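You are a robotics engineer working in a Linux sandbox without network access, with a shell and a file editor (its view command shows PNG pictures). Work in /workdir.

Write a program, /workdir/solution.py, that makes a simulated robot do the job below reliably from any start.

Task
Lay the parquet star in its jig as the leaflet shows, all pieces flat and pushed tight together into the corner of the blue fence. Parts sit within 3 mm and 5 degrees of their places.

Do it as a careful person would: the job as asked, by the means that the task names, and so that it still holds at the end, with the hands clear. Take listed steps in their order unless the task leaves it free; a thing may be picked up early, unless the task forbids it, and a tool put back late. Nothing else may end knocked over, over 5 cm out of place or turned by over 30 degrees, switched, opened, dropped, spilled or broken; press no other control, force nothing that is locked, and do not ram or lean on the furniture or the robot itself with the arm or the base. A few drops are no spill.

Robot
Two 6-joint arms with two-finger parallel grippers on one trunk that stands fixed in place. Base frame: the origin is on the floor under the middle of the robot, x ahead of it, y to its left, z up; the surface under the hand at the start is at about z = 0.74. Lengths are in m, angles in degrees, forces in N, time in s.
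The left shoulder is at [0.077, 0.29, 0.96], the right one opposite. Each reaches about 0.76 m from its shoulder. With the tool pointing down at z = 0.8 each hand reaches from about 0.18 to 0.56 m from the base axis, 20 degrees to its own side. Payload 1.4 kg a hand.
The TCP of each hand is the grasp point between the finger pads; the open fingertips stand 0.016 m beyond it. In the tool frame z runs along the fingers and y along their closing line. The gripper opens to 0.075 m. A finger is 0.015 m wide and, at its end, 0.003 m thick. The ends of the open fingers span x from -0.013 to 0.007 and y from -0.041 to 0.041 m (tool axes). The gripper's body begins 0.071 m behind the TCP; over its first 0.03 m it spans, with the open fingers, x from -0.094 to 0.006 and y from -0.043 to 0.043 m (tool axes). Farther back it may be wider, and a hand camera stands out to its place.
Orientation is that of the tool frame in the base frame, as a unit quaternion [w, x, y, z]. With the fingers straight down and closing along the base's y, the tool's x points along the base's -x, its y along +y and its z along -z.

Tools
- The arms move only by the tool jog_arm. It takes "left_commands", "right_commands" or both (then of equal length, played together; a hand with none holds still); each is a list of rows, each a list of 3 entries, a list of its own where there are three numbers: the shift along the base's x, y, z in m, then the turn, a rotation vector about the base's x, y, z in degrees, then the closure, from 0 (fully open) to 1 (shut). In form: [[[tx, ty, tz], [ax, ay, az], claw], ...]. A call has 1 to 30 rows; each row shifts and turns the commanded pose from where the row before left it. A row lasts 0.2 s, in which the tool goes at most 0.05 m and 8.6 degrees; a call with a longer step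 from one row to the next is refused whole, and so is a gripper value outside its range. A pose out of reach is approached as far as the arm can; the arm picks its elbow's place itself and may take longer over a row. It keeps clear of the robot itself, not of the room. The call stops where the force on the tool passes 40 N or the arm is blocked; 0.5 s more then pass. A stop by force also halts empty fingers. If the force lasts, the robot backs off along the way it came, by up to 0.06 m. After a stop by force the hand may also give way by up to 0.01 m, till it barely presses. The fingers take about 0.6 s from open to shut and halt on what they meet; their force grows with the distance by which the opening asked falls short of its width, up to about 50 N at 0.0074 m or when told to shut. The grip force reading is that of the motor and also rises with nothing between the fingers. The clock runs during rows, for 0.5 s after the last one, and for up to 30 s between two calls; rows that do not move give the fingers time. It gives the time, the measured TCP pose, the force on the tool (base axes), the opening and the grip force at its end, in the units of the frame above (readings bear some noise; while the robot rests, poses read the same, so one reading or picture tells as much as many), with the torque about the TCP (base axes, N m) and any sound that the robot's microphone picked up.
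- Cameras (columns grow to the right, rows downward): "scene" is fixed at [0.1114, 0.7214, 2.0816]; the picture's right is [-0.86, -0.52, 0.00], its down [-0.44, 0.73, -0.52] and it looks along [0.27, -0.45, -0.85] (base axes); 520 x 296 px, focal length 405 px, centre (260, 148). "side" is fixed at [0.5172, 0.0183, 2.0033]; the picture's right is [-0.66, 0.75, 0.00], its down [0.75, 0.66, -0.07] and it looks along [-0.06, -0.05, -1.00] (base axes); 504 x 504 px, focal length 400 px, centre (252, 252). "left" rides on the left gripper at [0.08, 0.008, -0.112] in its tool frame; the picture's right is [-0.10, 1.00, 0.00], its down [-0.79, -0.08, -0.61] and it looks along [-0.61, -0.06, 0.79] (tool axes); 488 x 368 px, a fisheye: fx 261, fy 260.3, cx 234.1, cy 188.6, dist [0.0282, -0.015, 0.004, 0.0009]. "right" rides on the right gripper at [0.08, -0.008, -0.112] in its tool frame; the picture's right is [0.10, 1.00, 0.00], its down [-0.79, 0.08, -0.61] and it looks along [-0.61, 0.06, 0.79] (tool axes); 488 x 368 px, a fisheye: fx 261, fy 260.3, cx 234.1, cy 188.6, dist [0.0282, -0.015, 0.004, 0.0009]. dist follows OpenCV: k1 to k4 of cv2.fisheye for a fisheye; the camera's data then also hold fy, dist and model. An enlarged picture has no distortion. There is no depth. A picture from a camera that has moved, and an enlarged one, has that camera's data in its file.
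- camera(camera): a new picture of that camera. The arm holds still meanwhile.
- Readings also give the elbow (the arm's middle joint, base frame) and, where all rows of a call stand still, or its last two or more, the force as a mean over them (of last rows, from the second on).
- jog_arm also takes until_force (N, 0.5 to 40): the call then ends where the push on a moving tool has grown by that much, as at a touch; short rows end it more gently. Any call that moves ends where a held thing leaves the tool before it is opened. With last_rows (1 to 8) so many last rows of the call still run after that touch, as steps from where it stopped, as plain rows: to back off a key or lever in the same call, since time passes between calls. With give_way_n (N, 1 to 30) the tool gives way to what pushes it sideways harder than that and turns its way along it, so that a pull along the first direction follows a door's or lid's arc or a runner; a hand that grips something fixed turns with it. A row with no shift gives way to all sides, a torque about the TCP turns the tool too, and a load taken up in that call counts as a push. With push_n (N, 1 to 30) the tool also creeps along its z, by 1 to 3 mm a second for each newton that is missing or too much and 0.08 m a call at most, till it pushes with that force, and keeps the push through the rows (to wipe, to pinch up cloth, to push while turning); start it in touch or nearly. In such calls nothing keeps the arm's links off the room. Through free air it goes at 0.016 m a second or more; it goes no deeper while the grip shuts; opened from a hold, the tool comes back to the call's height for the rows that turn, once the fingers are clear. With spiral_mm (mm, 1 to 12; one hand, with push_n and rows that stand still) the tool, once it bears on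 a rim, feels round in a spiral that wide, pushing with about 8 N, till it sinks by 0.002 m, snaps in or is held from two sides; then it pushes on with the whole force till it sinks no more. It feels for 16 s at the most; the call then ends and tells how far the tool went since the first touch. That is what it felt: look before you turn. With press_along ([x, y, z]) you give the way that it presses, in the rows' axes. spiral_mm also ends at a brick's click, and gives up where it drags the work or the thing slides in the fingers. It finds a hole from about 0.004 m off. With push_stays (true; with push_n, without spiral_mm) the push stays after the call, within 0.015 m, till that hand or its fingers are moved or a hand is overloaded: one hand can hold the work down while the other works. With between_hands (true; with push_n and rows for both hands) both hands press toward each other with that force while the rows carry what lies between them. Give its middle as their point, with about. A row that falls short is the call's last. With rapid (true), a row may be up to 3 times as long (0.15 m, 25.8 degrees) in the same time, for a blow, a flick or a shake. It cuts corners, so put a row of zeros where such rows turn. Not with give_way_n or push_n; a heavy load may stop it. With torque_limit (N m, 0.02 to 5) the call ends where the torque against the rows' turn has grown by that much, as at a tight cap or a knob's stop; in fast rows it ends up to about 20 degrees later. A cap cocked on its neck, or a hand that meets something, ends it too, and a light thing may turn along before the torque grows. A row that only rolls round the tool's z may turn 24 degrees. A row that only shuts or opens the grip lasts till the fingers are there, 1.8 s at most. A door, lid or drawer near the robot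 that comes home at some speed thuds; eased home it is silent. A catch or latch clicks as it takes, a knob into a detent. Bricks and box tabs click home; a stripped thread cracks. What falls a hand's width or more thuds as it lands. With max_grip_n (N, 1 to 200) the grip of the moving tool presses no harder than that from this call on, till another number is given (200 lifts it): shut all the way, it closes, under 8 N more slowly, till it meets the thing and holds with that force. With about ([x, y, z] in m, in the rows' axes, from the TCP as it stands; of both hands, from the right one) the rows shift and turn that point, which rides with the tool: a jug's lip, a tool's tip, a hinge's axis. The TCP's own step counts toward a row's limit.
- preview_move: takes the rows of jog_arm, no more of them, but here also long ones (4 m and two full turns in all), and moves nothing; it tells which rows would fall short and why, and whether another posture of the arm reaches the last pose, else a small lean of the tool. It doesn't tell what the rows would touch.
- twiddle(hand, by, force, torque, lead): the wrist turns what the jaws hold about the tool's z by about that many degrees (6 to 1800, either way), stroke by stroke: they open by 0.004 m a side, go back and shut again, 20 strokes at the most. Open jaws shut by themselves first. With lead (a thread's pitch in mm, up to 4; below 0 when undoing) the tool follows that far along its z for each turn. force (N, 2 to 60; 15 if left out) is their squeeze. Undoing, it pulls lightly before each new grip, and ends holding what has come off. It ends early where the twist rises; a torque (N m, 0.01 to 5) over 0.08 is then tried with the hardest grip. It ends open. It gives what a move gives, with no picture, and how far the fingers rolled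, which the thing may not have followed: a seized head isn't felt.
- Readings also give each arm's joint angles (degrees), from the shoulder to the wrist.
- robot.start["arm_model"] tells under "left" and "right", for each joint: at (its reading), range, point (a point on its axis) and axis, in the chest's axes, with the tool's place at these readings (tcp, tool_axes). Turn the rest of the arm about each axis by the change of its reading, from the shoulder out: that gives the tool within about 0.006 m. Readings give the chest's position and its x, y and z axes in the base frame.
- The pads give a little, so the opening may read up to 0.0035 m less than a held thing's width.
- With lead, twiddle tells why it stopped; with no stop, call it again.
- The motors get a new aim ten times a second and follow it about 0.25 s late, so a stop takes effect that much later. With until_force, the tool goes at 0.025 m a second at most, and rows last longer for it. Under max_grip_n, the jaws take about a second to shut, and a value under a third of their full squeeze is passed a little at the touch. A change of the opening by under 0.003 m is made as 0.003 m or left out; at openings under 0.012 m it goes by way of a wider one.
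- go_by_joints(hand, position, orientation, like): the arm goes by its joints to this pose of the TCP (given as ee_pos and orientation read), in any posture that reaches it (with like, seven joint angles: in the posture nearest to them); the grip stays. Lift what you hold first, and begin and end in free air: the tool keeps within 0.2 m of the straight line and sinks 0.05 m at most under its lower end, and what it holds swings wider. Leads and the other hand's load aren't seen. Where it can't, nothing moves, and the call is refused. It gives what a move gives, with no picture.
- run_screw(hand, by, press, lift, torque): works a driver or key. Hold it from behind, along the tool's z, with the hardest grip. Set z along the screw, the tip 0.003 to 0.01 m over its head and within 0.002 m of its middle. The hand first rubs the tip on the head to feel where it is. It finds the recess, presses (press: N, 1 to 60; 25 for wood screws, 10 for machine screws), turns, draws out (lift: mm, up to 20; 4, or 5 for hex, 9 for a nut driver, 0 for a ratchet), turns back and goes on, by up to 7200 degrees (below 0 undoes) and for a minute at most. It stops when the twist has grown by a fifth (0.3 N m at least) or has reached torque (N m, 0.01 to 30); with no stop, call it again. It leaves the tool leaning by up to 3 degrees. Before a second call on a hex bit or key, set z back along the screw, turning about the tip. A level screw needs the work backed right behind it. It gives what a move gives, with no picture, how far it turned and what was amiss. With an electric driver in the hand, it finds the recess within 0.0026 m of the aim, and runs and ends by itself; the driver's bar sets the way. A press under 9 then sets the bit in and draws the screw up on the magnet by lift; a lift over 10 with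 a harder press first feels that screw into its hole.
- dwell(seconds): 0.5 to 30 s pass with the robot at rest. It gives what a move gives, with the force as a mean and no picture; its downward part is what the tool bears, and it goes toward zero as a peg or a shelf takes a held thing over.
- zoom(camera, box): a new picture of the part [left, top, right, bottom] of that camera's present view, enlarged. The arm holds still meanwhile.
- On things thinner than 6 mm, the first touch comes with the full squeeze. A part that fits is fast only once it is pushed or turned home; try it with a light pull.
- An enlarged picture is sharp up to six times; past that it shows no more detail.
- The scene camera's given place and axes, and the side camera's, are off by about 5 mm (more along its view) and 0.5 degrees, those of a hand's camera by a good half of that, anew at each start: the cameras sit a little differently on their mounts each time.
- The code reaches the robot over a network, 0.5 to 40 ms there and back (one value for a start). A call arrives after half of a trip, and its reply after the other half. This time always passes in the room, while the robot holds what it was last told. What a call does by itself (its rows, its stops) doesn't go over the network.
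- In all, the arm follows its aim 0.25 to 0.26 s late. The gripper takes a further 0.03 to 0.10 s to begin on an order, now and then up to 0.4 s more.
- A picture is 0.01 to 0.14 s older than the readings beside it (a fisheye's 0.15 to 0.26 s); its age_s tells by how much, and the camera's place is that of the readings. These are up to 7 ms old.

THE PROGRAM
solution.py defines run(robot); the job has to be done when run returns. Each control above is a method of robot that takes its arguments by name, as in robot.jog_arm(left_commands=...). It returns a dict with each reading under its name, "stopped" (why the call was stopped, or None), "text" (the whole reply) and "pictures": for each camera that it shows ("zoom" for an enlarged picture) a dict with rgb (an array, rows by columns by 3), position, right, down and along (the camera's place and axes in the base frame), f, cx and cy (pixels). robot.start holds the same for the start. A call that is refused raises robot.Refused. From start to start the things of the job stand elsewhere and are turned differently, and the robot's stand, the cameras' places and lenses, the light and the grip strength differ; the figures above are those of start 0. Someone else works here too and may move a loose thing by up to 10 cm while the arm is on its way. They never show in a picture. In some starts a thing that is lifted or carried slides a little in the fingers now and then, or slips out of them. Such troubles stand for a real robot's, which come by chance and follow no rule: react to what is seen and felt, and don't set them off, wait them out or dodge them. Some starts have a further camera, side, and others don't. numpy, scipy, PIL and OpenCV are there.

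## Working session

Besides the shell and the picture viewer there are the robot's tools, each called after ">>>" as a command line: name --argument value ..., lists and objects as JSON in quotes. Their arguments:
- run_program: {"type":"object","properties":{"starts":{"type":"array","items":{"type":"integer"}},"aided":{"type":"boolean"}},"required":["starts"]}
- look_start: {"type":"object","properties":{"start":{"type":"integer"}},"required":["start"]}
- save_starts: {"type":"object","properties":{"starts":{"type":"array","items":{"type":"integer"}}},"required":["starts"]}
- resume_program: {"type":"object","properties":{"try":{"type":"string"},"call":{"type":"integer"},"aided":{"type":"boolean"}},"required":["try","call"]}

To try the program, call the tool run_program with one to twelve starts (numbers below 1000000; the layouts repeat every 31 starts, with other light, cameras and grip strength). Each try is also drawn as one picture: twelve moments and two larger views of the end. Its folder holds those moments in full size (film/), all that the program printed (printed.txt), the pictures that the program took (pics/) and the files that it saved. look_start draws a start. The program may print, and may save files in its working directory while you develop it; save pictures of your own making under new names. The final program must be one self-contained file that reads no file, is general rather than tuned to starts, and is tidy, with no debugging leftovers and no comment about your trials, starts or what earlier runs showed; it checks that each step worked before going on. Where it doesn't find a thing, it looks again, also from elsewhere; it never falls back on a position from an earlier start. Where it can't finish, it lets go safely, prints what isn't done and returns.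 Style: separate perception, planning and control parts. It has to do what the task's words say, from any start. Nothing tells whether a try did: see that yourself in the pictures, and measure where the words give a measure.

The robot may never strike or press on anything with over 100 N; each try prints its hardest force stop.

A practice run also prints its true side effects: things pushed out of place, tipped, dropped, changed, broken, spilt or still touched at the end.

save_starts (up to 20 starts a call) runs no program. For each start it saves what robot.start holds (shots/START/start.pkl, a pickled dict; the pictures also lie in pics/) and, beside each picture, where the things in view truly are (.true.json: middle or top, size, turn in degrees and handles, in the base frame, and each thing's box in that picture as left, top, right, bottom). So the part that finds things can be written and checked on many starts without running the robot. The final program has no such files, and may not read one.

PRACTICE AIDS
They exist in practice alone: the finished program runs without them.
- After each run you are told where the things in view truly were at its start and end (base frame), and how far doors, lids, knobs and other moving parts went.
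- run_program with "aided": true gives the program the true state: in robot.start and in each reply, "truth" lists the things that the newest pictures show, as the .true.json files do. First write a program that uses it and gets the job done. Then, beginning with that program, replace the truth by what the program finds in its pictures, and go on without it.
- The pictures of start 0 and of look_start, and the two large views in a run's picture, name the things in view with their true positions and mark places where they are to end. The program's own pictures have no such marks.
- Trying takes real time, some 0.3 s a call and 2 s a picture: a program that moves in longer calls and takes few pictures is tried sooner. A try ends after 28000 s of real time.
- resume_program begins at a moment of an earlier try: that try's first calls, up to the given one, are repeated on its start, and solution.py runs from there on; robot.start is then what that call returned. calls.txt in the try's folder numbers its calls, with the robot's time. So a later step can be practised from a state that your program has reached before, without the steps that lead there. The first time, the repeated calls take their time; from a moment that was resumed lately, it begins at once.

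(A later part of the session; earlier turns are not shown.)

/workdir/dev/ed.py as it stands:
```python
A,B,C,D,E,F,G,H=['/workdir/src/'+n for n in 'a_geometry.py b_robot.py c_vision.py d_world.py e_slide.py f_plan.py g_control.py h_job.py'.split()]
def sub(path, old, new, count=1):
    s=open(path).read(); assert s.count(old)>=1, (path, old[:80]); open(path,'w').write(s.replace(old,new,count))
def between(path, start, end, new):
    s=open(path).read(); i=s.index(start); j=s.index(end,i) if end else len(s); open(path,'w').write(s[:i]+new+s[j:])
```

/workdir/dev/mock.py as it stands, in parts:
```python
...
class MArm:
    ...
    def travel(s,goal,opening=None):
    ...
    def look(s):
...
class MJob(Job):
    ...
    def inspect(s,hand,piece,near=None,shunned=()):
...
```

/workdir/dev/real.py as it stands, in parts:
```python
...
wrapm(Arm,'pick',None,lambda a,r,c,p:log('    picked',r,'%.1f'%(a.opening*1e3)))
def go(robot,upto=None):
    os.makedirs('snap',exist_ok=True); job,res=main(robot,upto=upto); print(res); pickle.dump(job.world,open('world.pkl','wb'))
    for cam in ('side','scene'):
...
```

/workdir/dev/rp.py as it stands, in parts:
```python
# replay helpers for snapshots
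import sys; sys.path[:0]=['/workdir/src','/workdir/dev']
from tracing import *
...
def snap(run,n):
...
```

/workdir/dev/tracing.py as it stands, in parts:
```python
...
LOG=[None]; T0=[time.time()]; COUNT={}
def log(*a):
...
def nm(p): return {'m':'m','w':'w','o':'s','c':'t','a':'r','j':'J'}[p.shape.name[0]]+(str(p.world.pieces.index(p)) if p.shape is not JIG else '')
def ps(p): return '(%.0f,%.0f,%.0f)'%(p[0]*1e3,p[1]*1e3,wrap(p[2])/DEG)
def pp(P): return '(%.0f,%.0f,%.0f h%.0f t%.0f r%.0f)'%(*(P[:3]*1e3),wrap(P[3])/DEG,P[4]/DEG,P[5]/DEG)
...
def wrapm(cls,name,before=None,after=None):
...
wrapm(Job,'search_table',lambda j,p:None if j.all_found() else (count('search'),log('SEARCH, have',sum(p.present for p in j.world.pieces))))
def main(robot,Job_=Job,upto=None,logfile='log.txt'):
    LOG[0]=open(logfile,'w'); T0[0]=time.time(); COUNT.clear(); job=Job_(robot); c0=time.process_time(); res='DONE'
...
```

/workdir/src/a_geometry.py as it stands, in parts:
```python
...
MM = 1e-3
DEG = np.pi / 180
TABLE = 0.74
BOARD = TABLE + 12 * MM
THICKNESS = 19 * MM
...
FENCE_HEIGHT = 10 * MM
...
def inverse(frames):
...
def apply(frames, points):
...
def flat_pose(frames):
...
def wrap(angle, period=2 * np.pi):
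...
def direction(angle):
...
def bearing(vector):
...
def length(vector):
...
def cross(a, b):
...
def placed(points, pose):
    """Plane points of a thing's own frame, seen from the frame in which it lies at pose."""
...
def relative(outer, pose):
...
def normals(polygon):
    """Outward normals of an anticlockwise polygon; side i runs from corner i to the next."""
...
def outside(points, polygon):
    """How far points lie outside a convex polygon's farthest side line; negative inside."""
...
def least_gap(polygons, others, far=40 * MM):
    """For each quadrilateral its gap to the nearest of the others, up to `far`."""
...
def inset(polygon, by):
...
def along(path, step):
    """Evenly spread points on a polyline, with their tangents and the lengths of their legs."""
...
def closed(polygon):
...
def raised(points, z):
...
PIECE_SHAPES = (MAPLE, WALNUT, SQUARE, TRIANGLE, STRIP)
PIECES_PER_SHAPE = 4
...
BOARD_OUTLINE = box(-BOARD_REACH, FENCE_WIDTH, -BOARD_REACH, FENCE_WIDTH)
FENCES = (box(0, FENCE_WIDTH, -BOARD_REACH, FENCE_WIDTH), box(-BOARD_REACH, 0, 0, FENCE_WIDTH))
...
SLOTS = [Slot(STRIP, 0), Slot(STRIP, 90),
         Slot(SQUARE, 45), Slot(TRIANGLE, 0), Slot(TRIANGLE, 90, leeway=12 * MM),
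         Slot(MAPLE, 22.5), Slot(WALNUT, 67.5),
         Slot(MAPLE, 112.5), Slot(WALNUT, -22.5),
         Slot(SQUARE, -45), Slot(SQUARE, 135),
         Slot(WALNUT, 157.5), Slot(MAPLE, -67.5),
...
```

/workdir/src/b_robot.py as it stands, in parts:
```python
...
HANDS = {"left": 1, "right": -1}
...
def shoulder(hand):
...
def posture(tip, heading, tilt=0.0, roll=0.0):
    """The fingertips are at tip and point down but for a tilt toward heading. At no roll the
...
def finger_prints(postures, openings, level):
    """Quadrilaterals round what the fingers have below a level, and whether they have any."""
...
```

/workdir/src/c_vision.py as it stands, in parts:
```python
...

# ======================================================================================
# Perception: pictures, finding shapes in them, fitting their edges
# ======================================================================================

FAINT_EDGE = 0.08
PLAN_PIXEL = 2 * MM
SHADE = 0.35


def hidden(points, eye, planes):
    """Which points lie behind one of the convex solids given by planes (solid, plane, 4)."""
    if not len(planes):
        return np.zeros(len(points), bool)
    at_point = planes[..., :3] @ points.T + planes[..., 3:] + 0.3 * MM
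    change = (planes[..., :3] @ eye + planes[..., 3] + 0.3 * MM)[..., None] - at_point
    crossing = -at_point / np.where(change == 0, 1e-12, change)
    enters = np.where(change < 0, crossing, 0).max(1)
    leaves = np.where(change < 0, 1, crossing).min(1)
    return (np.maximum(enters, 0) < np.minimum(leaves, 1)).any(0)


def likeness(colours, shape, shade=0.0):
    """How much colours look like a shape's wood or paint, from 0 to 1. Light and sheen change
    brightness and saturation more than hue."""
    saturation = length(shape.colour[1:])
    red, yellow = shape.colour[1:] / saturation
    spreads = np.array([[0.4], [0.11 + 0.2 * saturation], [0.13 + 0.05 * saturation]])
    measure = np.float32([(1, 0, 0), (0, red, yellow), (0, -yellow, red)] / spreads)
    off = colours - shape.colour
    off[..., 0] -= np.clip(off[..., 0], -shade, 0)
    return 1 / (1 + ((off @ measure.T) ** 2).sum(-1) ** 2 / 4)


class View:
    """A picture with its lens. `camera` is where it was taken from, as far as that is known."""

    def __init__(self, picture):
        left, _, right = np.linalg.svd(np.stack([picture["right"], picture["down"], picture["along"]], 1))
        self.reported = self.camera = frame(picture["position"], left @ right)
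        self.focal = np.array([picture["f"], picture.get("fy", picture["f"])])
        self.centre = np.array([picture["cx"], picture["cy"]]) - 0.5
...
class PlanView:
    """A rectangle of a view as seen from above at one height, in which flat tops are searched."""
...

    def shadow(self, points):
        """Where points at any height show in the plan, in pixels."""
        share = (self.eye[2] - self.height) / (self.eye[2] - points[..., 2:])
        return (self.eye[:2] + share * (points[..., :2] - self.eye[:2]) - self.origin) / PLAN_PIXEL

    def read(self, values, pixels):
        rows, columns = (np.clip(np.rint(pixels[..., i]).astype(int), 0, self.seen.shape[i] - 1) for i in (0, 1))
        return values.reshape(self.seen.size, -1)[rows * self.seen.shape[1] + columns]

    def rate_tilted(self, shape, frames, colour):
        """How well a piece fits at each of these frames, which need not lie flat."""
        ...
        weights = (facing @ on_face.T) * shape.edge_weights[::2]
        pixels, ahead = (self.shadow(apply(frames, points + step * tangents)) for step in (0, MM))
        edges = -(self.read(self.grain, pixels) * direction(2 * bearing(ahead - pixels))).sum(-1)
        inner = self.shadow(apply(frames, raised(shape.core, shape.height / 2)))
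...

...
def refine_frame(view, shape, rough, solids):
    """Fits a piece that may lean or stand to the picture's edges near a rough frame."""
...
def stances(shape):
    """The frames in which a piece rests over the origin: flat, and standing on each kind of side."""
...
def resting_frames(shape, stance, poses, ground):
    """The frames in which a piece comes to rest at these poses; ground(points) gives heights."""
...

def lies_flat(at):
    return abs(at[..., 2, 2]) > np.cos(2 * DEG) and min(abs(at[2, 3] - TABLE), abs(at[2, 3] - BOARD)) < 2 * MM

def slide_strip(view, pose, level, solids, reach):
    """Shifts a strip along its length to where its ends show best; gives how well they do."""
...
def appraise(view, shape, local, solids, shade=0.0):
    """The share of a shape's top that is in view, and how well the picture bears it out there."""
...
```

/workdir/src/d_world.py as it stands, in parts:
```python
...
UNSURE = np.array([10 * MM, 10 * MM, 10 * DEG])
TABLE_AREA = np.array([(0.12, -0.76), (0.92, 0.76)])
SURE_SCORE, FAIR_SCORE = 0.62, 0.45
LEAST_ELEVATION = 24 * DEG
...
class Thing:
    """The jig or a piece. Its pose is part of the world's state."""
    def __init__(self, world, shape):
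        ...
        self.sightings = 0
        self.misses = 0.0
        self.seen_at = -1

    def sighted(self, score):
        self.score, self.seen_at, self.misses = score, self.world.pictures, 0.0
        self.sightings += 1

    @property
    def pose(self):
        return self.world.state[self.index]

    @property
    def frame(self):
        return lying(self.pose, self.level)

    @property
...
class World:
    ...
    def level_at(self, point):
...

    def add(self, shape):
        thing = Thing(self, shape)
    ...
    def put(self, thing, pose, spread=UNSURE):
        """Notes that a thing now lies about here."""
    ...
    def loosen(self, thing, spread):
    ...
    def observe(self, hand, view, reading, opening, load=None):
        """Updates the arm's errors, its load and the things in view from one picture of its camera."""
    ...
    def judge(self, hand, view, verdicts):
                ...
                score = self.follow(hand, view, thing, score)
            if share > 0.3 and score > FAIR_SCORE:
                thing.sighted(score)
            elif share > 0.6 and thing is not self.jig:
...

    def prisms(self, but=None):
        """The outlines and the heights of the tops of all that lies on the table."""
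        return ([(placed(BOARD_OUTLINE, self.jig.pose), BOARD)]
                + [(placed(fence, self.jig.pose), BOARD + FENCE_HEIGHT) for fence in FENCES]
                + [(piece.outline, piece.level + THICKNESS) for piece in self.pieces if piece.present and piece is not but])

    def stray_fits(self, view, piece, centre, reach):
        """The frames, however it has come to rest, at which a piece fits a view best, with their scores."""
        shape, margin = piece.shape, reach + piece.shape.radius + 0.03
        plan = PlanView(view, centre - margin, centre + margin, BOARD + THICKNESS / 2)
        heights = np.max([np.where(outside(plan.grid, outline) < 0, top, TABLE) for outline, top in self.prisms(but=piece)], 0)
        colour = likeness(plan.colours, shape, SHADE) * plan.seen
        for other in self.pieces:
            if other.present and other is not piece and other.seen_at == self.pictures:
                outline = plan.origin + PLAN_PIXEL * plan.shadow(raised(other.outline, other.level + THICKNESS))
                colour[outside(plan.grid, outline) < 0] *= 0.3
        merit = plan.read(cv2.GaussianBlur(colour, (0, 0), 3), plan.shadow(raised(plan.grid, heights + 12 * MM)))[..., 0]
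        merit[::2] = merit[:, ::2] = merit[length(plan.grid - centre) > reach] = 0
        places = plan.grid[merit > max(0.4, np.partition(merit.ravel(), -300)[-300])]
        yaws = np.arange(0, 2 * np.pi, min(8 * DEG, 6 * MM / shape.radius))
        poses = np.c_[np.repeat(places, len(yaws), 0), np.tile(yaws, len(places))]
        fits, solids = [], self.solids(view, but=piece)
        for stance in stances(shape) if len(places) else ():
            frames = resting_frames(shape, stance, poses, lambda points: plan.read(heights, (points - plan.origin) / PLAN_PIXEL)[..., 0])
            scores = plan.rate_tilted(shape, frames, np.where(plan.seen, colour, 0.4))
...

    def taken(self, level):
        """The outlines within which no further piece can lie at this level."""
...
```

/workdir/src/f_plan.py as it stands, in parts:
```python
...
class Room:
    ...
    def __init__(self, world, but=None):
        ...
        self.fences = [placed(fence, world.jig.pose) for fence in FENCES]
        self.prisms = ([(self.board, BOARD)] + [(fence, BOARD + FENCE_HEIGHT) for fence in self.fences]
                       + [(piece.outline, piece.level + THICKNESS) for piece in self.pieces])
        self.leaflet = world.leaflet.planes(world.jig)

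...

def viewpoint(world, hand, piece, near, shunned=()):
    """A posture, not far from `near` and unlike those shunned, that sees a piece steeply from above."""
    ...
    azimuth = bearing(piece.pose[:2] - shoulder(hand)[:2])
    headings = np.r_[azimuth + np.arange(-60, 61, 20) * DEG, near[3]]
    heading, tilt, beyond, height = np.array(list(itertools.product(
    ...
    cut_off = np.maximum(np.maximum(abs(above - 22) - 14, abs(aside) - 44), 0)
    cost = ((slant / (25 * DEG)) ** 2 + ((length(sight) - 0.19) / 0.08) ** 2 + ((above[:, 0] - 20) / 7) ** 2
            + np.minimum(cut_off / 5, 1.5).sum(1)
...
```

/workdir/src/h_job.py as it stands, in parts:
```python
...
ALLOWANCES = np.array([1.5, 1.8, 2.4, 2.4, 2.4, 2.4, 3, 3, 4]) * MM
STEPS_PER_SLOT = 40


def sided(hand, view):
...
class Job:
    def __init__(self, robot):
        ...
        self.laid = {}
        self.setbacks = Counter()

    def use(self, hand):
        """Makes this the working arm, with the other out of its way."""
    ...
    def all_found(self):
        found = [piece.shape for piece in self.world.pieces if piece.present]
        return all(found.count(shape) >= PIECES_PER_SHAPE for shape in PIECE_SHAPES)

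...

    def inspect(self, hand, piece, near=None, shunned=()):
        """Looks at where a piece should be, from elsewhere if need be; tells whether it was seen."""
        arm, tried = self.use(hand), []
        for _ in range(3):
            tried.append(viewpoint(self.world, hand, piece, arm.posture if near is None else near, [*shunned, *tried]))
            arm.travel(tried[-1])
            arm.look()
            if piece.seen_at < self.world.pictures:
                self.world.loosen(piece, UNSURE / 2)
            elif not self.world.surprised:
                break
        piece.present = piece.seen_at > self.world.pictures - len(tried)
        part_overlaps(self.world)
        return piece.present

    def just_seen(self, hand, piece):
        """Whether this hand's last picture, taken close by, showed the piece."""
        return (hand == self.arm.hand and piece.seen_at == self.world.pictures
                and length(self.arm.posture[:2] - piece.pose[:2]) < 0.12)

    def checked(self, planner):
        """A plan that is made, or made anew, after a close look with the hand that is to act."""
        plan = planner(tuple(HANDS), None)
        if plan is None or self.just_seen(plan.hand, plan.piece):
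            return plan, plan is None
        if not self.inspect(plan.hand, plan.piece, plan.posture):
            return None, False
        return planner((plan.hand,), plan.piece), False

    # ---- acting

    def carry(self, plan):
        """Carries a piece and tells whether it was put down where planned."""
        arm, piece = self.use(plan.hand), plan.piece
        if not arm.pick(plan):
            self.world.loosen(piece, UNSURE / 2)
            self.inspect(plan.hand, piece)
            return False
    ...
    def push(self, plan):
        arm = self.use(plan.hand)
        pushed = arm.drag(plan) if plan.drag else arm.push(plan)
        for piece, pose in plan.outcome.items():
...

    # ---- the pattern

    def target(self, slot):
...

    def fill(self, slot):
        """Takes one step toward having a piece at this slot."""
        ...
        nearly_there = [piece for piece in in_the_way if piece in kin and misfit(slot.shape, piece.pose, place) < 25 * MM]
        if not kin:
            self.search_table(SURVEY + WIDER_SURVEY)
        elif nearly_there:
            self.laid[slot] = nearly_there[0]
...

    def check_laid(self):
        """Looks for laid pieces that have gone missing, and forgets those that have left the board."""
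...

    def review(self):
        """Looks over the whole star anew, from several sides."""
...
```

View /tmp/a.png

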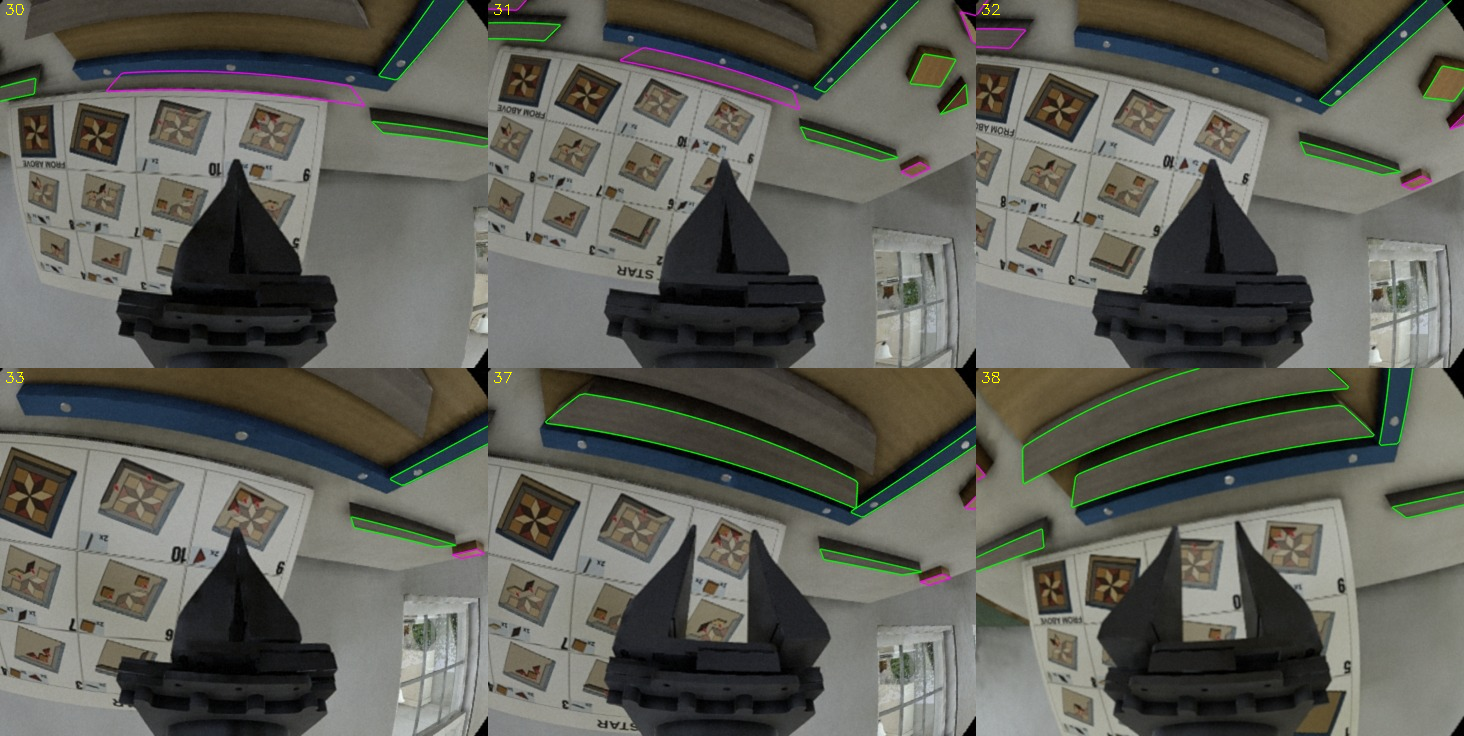

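```bash
cd /workdir/dev; cat > e4.py <<'E'
from ed import *
between(C,"def lies_flat(at):","def slide_strip(",'''def lies_flat(frames):
    return (frames[..., 2, 2] > np.cos(2 * DEG)) & (frames[..., 2, 3] < BOARD + 2 * MM)


''')
between(D,"    def prisms(self, but=None):","    def taken(self, level):",'''    def find_stray(self, view, piece, centre, reach):
        """The frame of a piece near centre that stands, leans or lies on others, if the view shows
        that clearly better than one that lies flat."""
        shape, margin = piece.shape, reach + piece.shape.radius + 0.03
        plan = PlanView(view, centre - margin, centre + margin, BOARD + THICKNESS / 2)
        heights, colour = self.ground(plan.grid, piece), likeness(plan.colours, shape, SHADE) * plan.seen
        for other in self.pieces:
            if other.present and other is not piece and other.seen_at == self.pictures:
                colour[outside(plan.grid, plan.shadow(raised(other.outline, other.level + THICKNESS))) < 0] *= 0.3
        merit = plan.read(cv2.GaussianBlur(colour, (0, 0), 3), plan.shadow(raised(plan.grid, heights + 12 * MM)))[..., 0]
        merit[::2] = merit[:, ::2] = merit[length(plan.grid - centre) > reach] = 0
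        merit[outside(plan.grid, self.leaflet.outline(self.jig)) < 0] = 0
        places = plan.grid[merit > max(0.4, np.partition(merit.ravel(), -300)[-300])]
        yaws = np.arange(0, 2 * np.pi, min(8 * DEG, 6 * MM / shape.radius))
        poses = np.c_[np.repeat(places, len(yaws), 0), np.tile(yaws, len(places))]
        best, solids = {True: (0, None), False: (0, None)}, self.solids(view, but=piece)
        for stance in stances(shape) if len(places) else ():
            frames = resting_frames(shape, stance, poses, lambda points: plan.read(heights, points)[..., 0])
            rates = plan.rate_tilted(shape, frames, np.where(plan.seen, colour, 0.4))
            for flat in (True, False):
                for index in itertools.islice(distinct(poses, np.where(lies_flat(frames) == flat, rates, 0)), 5):
                    at = refine_frame(view, shape, frames[index], solids)
                    share, score = appraise(view, shape, inverse(view.camera) @ at, solids, SHADE)
                    best[flat] = max(best[flat], (score * (share > 0.6), at), key=lambda fit: fit[0])
        if piece.present and piece.seen_at == self.pictures:
            best[True] = max(best[True], (piece.score, None), key=lambda fit: fit[0])
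        return best[False][1] if best[False][0] > max(SURE_SCORE, best[True][0] + 0.1) else None

''')
sub(D,'''    def add(self, shape):''','''    def prisms(self, but=None):
        """The outlines and heights of all that lies about; a lost piece counts till it has been sought."""
        return ([(placed(BOARD_OUTLINE, self.jig.pose), BOARD)]
                + [(placed(fence, self.jig.pose), BOARD + FENCE_HEIGHT) for fence in FENCES]
                + [(piece.outline, piece.level + THICKNESS) for piece in self.pieces
                   if piece is not but and (piece.present or (self.is_missing(piece) and not piece.searches))])

    def ground(self, points, but):
        return np.max([np.where(outside(points, outline) < 0, top, TABLE) for outline, top in self.prisms(but)], 0)

    def count(self, shape):
        return sum(piece.shape is shape and (piece.present or piece.in_hand) for piece in self.pieces)

    def is_missing(self, piece):
        """Whether a piece that was known for sure has gone, with no other found in its stead."""
        return not (piece.present or piece.in_hand) and piece.sightings > 1 and self.count(piece.shape) < PIECES_PER_SHAPE

    def can_lie(self, piece):
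        """Whether the jig leaves room for a piece where it seems to be."""
        parts = [BOARD_OUTLINE] if piece.level == TABLE else FENCES
        return (self.level_at(piece.pose[:2]) == piece.level
                and least_gap(piece.outline, [placed(part, self.jig.pose) for part in parts]) > -8 * MM)

    def add(self, shape):''')
sub(D,"        self.misses = 0.0\n","        self.misses = 0.0\n        self.searches = 0\n")
sub(D,"        self.score, self.seen_at, self.misses = score, self.world.pictures, 0.0\n","        self.score, self.seen_at, self.misses, self.searches = score, self.world.pictures, 0.0, 0\n")
sub(D,'''            if share > 0.3 and score > FAIR_SCORE:
                thing.sighted(score)''','''            if thing is not self.jig and not self.can_lie(thing):
                thing.present = False
            elif share > 0.3 and score > FAIR_SCORE:
                thing.sighted(score)''')
sub(D,"SURE_SCORE, FAIR_SCORE = 0.62, 0.45","CLEAR_SCORE, SURE_SCORE, FAIR_SCORE = 0.8, 0.62, 0.45")
between(C,"    def shadow(self, points):","    def rate_tilted(",'''    def shadow(self, points):
        """Where points at any height show in the plan."""
        return self.eye[:2] + (points[..., :2] - self.eye[:2]) * (self.eye[2] - self.height) / (self.eye[2] - points[..., 2:])

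    def read(self, values, points):
        pixels = np.clip(np.rint((points - self.origin) / PLAN_PIXEL).astype(int), 0, np.array(self.seen.shape) - 1)
        return values.reshape(self.seen.size, -1)[pixels @ (self.seen.shape[1], 1)]

''')
sub(C,"        pixels, ahead = (self.shadow(apply(frames, points + step * tangents)) for step in (0, MM))\n        edges = -(self.read(self.grain, pixels) * direction(2 * bearing(ahead - pixels))).sum(-1)",
      "        here, ahead = (self.shadow(apply(frames, points + step * tangents)) for step in (0, MM))\n        edges = -(self.read(self.grain, here) * direction(2 * bearing(ahead - here))).sum(-1)")
sub(C,"def lies_flat(",'''def distinct(poses, rates):
    """The indices of well rated poses that differ from each other, the best first."""
    while rates.max() > 0.55:
        best = rates.argmax()
        yield best
        rates = rates * ((length(poses[:, :2] - poses[best, :2]) > 7 * MM) | (abs(wrap(poses[:, 2] - poses[best, 2])) > 20 * DEG))


def lies_flat(''')
# planning
between(F,"        self.prisms = ([(self.board, BOARD)]","        self.leaflet = world","        self.prisms = world.prisms(but)\n")
between(F,"def viewpoint(","    headings = np.r_",'''def viewpoint(world, hand, corners, near, shunned=(), distance=0.19):
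    """A posture, not far from `near` and unlike those shunned, that sees these points steeply from above."""
    room = Room(world)
    points = np.vstack([corners.mean(0), corners])
    azimuth = bearing(points[0, :2] - shoulder(hand)[:2])
''')
sub(F,"((length(sight) - 0.19) / 0.08)","((length(sight) - distance) / 0.08)")
sub(D,'''    @property
    def outline(self):
        return placed(self.shape.outline, self.pose)
''','''    @property
    def outline(self):
        return placed(self.shape.outline, self.pose)

    @property
    def top(self):
        return raised(self.outline, self.level + THICKNESS)
''')
sub(D,"plan.shadow(raised(other.outline, other.level + THICKNESS))","plan.shadow(other.top)")
open(F,'a').write('''

# ======================================================================================
# Planning: getting a piece to lie flat again
# ======================================================================================

RAKE_STROKES = np.arange(5, 240, 5) * MM


def reach_of(polygon, way):
    """How far a polygon reaches from its origin along a way."""
    across = normals(polygon)
    return ((across * polygon).sum(1) / np.maximum(across @ way, 1e-9)).min() * way


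def rake_ways(world, piece, at):
    """The ways to topple a standing piece or to sweep one off what it rests on, each with its
    cost, the stroke that it takes, and the height of the piece's edge where it is to be pushed."""
    shape, standing = piece.shape, abs(at[2, 2]) < 0.5
    rim = apply(at, raised(along(closed(inset(shape.outline, -4 * MM)), 6 * MM)[0], THICKNESS / 2))
    normal = direction(bearing(at[:2, 2]))
    for way in (normal, -normal) if standing else direction(np.arange(0, 360, 15) * DEG):
        if standing:
            strokes, landing = np.array([35 * MM]), rim[None, :, :2] + (rim[:, 2:] - rim[:, 2].min() + 6 * MM) * way
            edge = apply(at, raised(reach_of(shape.outline, at[2, :2])[None], THICKNESS / 2))[0, 2]
        else:
            strokes, landing = RAKE_STROKES, rim[:, :2] + RAKE_STROKES[:, None, None] * way
            edge = apply(at, raised(reach_of(shape.outline, -way @ at[:2, :2])[None], THICKNESS))[0, 2]
        heights = world.ground(landing, piece)
        uneven = (heights > np.minimum(heights.min(1, keepdims=True), BOARD)).mean(1)
        costs = strokes / 0.04 + 2.5 * (uneven > 0) + 8 * uneven
        costs += np.maximum(outside(landing.mean(1), world.work_area) + 10 * MM, 0) / (5 * MM)
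        costs += 10 * (outside(landing, world.leaflet.outline(world.jig)).min(1) < 0)
        yield way, costs.min(), strokes[costs.argmin()], edge


def plan_rake(world, piece, at, hands=tuple(HANDS)):
    """A push, high above everything else, after which a piece at this frame should lie flat."""
    room, standing, options = Room(world, but=piece), abs(at[2, 2]) < 0.5, []
    points = apply(at, piece.shape.edge_points)
    middle, top = apply(at, np.array([(0, 0, THICKNESS / 2)]))[0, :2], points[:, 2].max()
    for (way, cost, stroke, edge), hand in itertools.product(list(rake_ways(world, piece, at)), hands):
        headings = np.r_[bearing(middle - shoulder(hand)[:2]) + np.arange(-60, 61, 20) * DEG, bearing(way), bearing(-way)]
        heading, tilt, depth = np.array(list(itertools.product(
            headings, np.array([0, 18, 36, 50]) * DEG, np.array([4, 7] if standing else [4, 7, 10, 13]) * MM))).T
        starts = posture(raised(np.tile(middle, (len(depth), 1)), edge - depth + 6 * MM * np.sin(tilt)), heading, tilt)
        lead = ((finger_prints(starts, 0 * depth, top)[0] - middle) @ way).max((1, 2))
        rear = ((middle - points[abs(cross(way, points[:, :2] - middle)) < 14 * MM, :2]) @ way).max()
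        starts = shifted(starts, -np.outer(lead + rear + 6 * MM, way))
        path = shifted(starts[:, None], np.outer(np.linspace(0, stroke + 10 * MM, 3 + int(stroke / (15 * MM))), way))
        usable = np.flatnonzero((room.working_room(hand, path, TABLE) > 0).all(1))
        if len(usable):
            path, shut = path[usable], np.zeros(path[usable].shape[:2])
            free = (room.finger_gap(shifted(path, (0, 0, -2 * MM)), shut) > MM) & (room.body_gap(path, shut) > 3 * MM)
            costs = cost + room.misgiving(starts) + tilt / 2 + (lead / (8 * MM) + depth / (4 * MM) if standing else -depth / (5 * MM))
            options += [(costs[i], hand, starts[i], (stroke + 10 * MM) * way) for i in usable[free.all(1)]]
    if not options:
        return None
    cost, hand, start, stroke = min(options, key=lambda option: option[0])
    return Push(hand, piece, start, 0, stroke, {}, -cost)
''')
open(G,'a').write('''
    def rake(self, plan):
        """Like a push, but the fingers come from higher up and go back there."""
        rise = (0, 0, CRUISE - TABLE)
        if self.travel(shifted(plan.posture, rise), plan.opening) and self.lower(plan.posture):
            self.straight(shifted(plan.posture, plan.stroke), 6 * MM)
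            self.world.mishaps.append(plan.posture)
        self.straight(shifted(self.posture, rise))
''')
# job
sub(H,'''        found = [piece.shape for piece in self.world.pieces if piece.present]
        return all(found.count(shape) >= PIECES_PER_SHAPE for shape in PIECE_SHAPES)''','''        return all(self.world.count(shape) >= PIECES_PER_SHAPE for shape in PIECE_SHAPES)''')
between(H,"    def inspect(self","    def just_seen(",'''    def inspect(self, hand, piece, near=None, shunned=()):
        """Looks at where a piece should be, from elsewhere if need be; tells whether it lies flat there."""
        arm, tried, top = self.use(hand), [], piece.top
        for _ in range(3):
            tried.append(viewpoint(self.world, hand, piece.top if piece.present else top,
                                   arm.posture if near is None else near, [*shunned, *tried]))
            arm.travel(tried[-1])
            view = arm.look()
            if piece.seen_at < self.world.pictures:
                self.world.loosen(piece, UNSURE / 2)
            elif not self.world.surprised:
                break
        piece.present &= piece.seen_at > self.world.pictures - len(tried)
        if piece.present and piece.score < CLEAR_SCORE:
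            piece.present = self.world.find_stray(view, piece, piece.pose[:2], 40 * MM) is None
        part_overlaps(self.world)
        return piece.present

    def look_at(self, hand, corners, near=None, distance=0.19):
        arm = self.use(hand)
        arm.travel(viewpoint(self.world, hand, corners, arm.posture if near is None else near, distance=distance))
        return arm.look()

    def seek(self, piece):
        """Looks all round where a piece was last, and rakes it if it has not come to lie flat."""
        top = piece.top
        for offset in SEEK_OFFSETS + self.rng.normal(0, 0.02 * piece.searches, SEEK_OFFSETS.shape):
            corners = top + (*offset, 0)
            spot = corners.mean(0)[:2]
            view = self.look_at(min(HANDS, key=lambda hand: length(spot - shoulder(hand)[:2]) - 0.08 * (hand == self.arm.hand)),
                                corners, distance=0.26)
            at = self.world.find_stray(view, piece, piece.pose[:2] if piece.present else spot, 0.04 if piece.present else 0.12)
            if at is not None and self.rake(piece, at) or not self.world.is_missing(piece):
                return
        piece.searches += 1

''')
sub(H,'''    # ---- the pattern
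''','''    def rake(self, piece, at):
        """Rakes a piece that seems to rest at this frame, if a second look bears that out."""
        plan = plan_rake(self.world, piece, at)
        if plan is None:
            return False
        view = self.look_at(plan.hand, apply(at, raised(piece.shape.outline, THICKNESS)), plan.posture)
        at = self.world.find_stray(view, piece, piece.pose[:2] if piece.present else at[:2, 3], 30 * MM)
        plan = None if at is None else plan_rake(self.world, piece, at, [plan.hand])
        if plan is None:
            return False
        self.arm.rake(plan)
        self.world.put(piece, np.r_[at[:2, 3] + 0.8 * plan.stroke, flat_pose(at)[2]])
        piece.present, self.handled = False, piece
        return True

    # ---- the pattern
''')
sub(H,'''        self.setbacks = Counter()
''','''        self.setbacks = Counter()
        self.handled = None
''')
sub(H,"        arm, piece = self.use(plan.hand), plan.piece\n","        arm, piece, self.handled = self.use(plan.hand), plan.piece, plan.piece\n")
sub(H,"        arm = self.use(plan.hand)\n        pushed =","        arm, self.handled = self.use(plan.hand), plan.piece\n        pushed =")
sub(H,"STEPS_PER_SLOT = 40\n","STEPS_PER_SLOT = 40\nSEEK_OFFSETS = 0.08 * np.array([(0, 0), (-1, 0), (0, 1), (1, 0), (0, -1)])\n")
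between(H,"    def check_laid(self):","    def review(self):",'''    def account_for_all(self):
        """Takes one step toward knowing where every piece lies; tells whether any was left.

        The piece that was handled last comes first, since it may hide others.
        """
        missing = [piece for piece in self.world.pieces if not piece.present and (
            piece in self.laid.values() or self.world.is_missing(piece) and not piece.searches)]
        if not missing:
            return False
        piece = self.handled if self.handled in missing else missing[0]
        if piece in self.laid.values():
            piece.present = piece is not self.handled
            if not (piece.present and self.inspect(self.arm.hand, piece)):
                self.laid = {slot: other for slot, other in self.laid.items() if other is not piece}
        else:
            self.seek(piece)
        return True

    def complete(self, slots):
        """Works till these slots are filled and tight."""
        for _ in range(STEPS_PER_SLOT):
            if self.account_for_all():
                continue
            self.laid = {slot: piece for slot, piece in self.laid.items() if piece.level == BOARD}
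            empty = [slot for slot in slots if slot not in self.laid]
            if empty:
                self.fill(empty[0])
            elif not self.tighten():
                return
        raise Unfinished(f"piece {len(slots)} of {len(SLOTS)} ({slots[-1].shape.name}) could not be laid")

''')
sub(H,'''        if not kin:
            self.search_table(SURVEY + WIDER_SURVEY)
''','''        if not kin:
            self.search_everywhere(slot)
''')
sub(H,'''    def fill(self, slot):''','''    def search_everywhere(self, slot):
        """Searches the whole table for a piece that this slot lacks, and again where it was lost."""
        self.setbacks[slot.shape] += 1
        if self.setbacks[slot.shape] > 5:
            raise Unfinished(f"a {slot.shape.name} is nowhere to be seen")
        self.search_table(SURVEY + WIDER_SURVEY)
        for piece in self.world.pieces:
            if piece.shape is slot.shape and self.world.is_missing(piece):
                self.seek(piece)

    def fill(self, slot):''')
E
python e4.py
python - <<'E'
import sys; sys.path.insert(0,'/workdir/dev')
from ed import *
T='/workdir/dev/tracing.py'
sub(T,"def main(",'''wrapm(Job,'seek',lambda j,p:(count('seek'),log('SEEK',nm(p),ps(p.pose))),lambda j,r,c,p:log('   sought',p.present,ps(p.pose)))
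def fd(at): return 'None' if at is None else '(%.0f,%.0f,z%.0f n%.2f)'%(*at[:2,3]*1e3,(at[2,3]-TABLE)*1e3,at[2,2])
wrapm(World,'find_stray',None,lambda W,r,c,v,p,*a:r is not None and log('      STRAY',nm(p),fd(r)))
wrapm(Job,'rake',None,lambda j,r,c,p,at:log('   raked',r))
wrapm(Arm,'rake',lambda a,p:(count('rake'),log('RAKE',p.hand,nm(p.piece),pp(p.posture),'by',(p.stroke*1e3).round(),'cost %.1f'%-p.gain)))
def _old(self,k):
    if k=='searches': return 0
    raise AttributeError(k)
Thing.__getattr__=_old
def main(''')
E
cat > s3.py <<'E'
from rp import *
for run,ns,idx in (('034_start112',(134,135,136,138,139,140,141),19),('034_start118',(142,143,144,145,271),10),('034_start107',(29,30,31),2)):
  for n in ns:
    W,hand,v,reading,opening,load=snap(run,n); W.observe(hand,v,reading,opening,load); p=W.pieces[idx]; LOG[0]=open('/dev/null','w')
    t=time.time(); at=W.find_stray(v,p,p.pose[:2],.1); t1=time.time(); pl=None if at is None else plan_rake(W,p,at)
    print(run,n,p.present,fd(at),'%.1f %.1f'%(t1-t,time.time()-t1),pl and (pl.hand,pp(pl.posture),pl.stroke*1e3,round(pl.gain,1)))
E
python s3.py; grep -n "left the tool" ../runs/034_start118/calls.txt | cut -c1-200; sed -n '1,3p' ../runs/034_start118/calls.txt | cut -c1-200
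```

```text
034_start112 134 True None 0.5 0.0 None
034_start112 135 True (667,331,z12 n0.00) 0.4 0.0 ('left', '(665,330,778 h12 t50 r0)', array([43.95,  9.66]), np.float64(-1.8))
034_start112 136 True (667,337,z12 n-0.01) 0.3 0.0 ('left', '(665,337,778 h11 t50 r0)', array([44.15,  8.72]), np.float64(-1.8))
034_start112 138 True (666,331,z12 n0.00) 0.3 0.0 ('left', '(664,331,778 h12 t50 r0)', array([44.06,  9.16]), np.float64(-1.8))
034_start112 139 True (600,287,z12 n0.00) 0.4 0.0 ('left', '(599,287,777 h-6 t36 r0)', array([44.76, -4.69]), np.float64(-1.6))
034_start112 140 True (588,253,z12 n0.02) 0.4 0.0 ('left', '(586,253,777 h-5 t36 r0)', array([44.8 , -4.27]), np.float64(-4.9))
034_start112 141 False (589,254,z12 n0.01) 0.3 0.0 ('left', '(587,254,777 h-7 t36 r0)', array([44.7 , -5.18]), np.float64(-4.7))
034_start118 142 True None 3.2 0.0 None
034_start118 143 False (589,-317,z13 n-0.01) 2.8 0.0 ('right', '(619,-310,767 h-62 t36 r0)', array([-43.66, -10.92]), np.float64(-2.9))
034_start118 144 False (590,-316,z14 n-0.01) 3.2 0.0 ('right', '(619,-308,767 h-61 t36 r0)', array([-43.63, -11.01]), np.float64(-2.9))
034_start118 145 False (590,-322,z15 n-0.00) 3.2 0.0 ('right', '(589,-322,768 h14 t36 r0)', array([43.6 , 11.14]), np.float64(-1.6))
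034_start118 271 True (591,-311,z13 n-0.01) 2.7 0.0 ('right', '(621,-304,766 h-61 t36 r0)', array([-43.7 , -10.75]), np.float64(-2.8))
034_start107 29 False None 3.6 0.0 None
034_start107 30 False None 3.2 0.0 None
034_start107 31 False None 2.9 0.0 None
1 6.5 s jog_arm
2 12.1 s jog_arm
3 12.1 s camera
```

```bash
cd /workdir/dev; cat > e5.py <<'E'
from ed import *
sub(F,"np.array([4, 7] if standing else [4, 7, 10, 13]) * MM","np.array([4, 7] if standing else [1, 4, 7, 10, 13]) * MM")
sub(F,'''        starts = posture(raised(np.tile(middle, (len(depth), 1)), edge - depth + 6 * MM * np.sin(tilt)), heading, tilt)
''','''        foremost = 6 * MM * np.sin(tilt) * np.sign(direction(heading) @ way)
        starts = posture(raised(np.tile(middle, (len(depth), 1)), edge - depth - foremost), heading, tilt)
''')
E
python e5.py; python s3.py | head -12
cat >> real.py <<'E'
def resumed(robot,run,n):
    """job continuing from the moment of picture n of an earlier run"""
    W=pickle.load(open('/workdir/runs/%s/snap/%03d.pkl'%(run,n),'rb')); hand=W[1]; W=W[0]
    class R(Job):
        def __init__(s,robot):
            s.world=W; s.arms={h:Arm(robot,W,h) for h in HANDS}; s.arm=s.arms[hand]; s.rng=np.random.default_rng(0); s.setbacks=Counter(); s.handled=None; s.laid={}
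            for a in s.arms.values(): a.aim_known=False
            for sl in SLOTS:
                for p in W.pieces:
                    if p.present and p.shape is sl.shape and misfit(p.shape,relative(W.jig.pose,p.pose),sl.pose)<.013: s.laid[sl]=p
        def survey(s): pass
    return R
E
sed -i 's/def go(robot,upto=None):/def go(robot,upto=None,Job_=Job):/; s/job,res=main(robot,upto=upto)/job,res=main(robot,Job_,upto=upto)/' real.py
cat > ../solution.py <<'E'
import sys; sys.path[:0]=['/workdir/dev','/workdir/src']
import real
def run(robot): real.go(robot,Job_=real.resumed(robot,'034_start118',145))
E
grep camera ../runs/034_start118/calls.txt | sed -n 145p
```

```text
034_start112 134 True None 0.5 0.0 None
034_start112 135 True (667,331,z12 n0.00) 0.3 0.0 ('left', '(657,328,769 h12 t50 r0)', array([43.95,  9.66]), np.float64(-2.8))
034_start112 136 True (667,337,z12 n-0.01) 0.3 0.0 ('left', '(657,335,769 h11 t50 r0)', array([44.15,  8.72]), np.float64(-2.8))
034_start112 138 True (666,331,z12 n0.00) 0.3 0.0 ('left', '(656,329,769 h12 t50 r0)', array([44.06,  9.16]), np.float64(-2.8))
034_start112 139 True (600,287,z12 n0.00) 0.4 0.0 ('left', '(590,288,770 h59 t36 r0)', array([44.76, -4.69]), np.float64(-2.7))
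034_start112 140 True (588,253,z12 n0.02) 0.3 0.0 ('left', '(577,254,770 h55 t36 r0)', array([44.8 , -4.27]), np.float64(-6.1))
034_start112 141 False (589,254,z12 n0.01) 0.3 0.0 ('left', '(578,255,770 h55 t36 r0)', array([44.7 , -5.18]), np.float64(-5.9))
034_start118 142 True None 3.5 0.0 None
034_start118 143 False (589,-317,z13 n-0.01) 3.3 0.0 ('right', '(619,-310,767 h-62 t36 r0)', array([-43.66, -10.92]), np.float64(-2.9))
034_start118 144 False (590,-316,z14 n-0.01) 2.9 0.0 ('right', '(619,-308,767 h-61 t36 r0)', array([-43.63, -11.01]), np.float64(-2.9))
034_start118 145 False (590,-322,z15 n-0.00) 3.1 0.0 ('right', '(579,-324,761 h-42 t36 r0)', array([43.6 , 11.14]), np.float64(-2.8))
034_start118 271 True (591,-311,z13 n-0.01) 2.7 0.0 ('right', '(621,-304,766 h-61 t36 r0)', array([-43.7 , -10.75]), np.float64(-2.8))
617 1522.5 s camera
```

```bash
cd /workdir; cat solution.py; ls; ls runs | tail -20; wc -l src/*.py
```

```text
import sys; sys.path[:0]=['/workdir/dev','/workdir/src']
import real
def run(robot): real.go(robot,Job_=real.resumed(robot,'034_start118',145))
dev
peek.py
pics
runs
shots
solution.py
src
start0
util.py
029_start85
029_start86
029_start95
030_start86
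031_start95
032_start95
033_start100
033_start101
034_start102
034_start103
034_start104
034_start105
034_start106
034_start107
034_start109
034_start110
034_start111
034_start112
034_start114
034_start118
   281 src/a_geometry.py
   152 src/b_robot.py
   319 src/c_vision.py
   549 src/d_world.py
   110 src/e_slide.py
   579 src/f_plan.py
   174 src/g_control.py
   354 src/h_job.py
  2518 total
```

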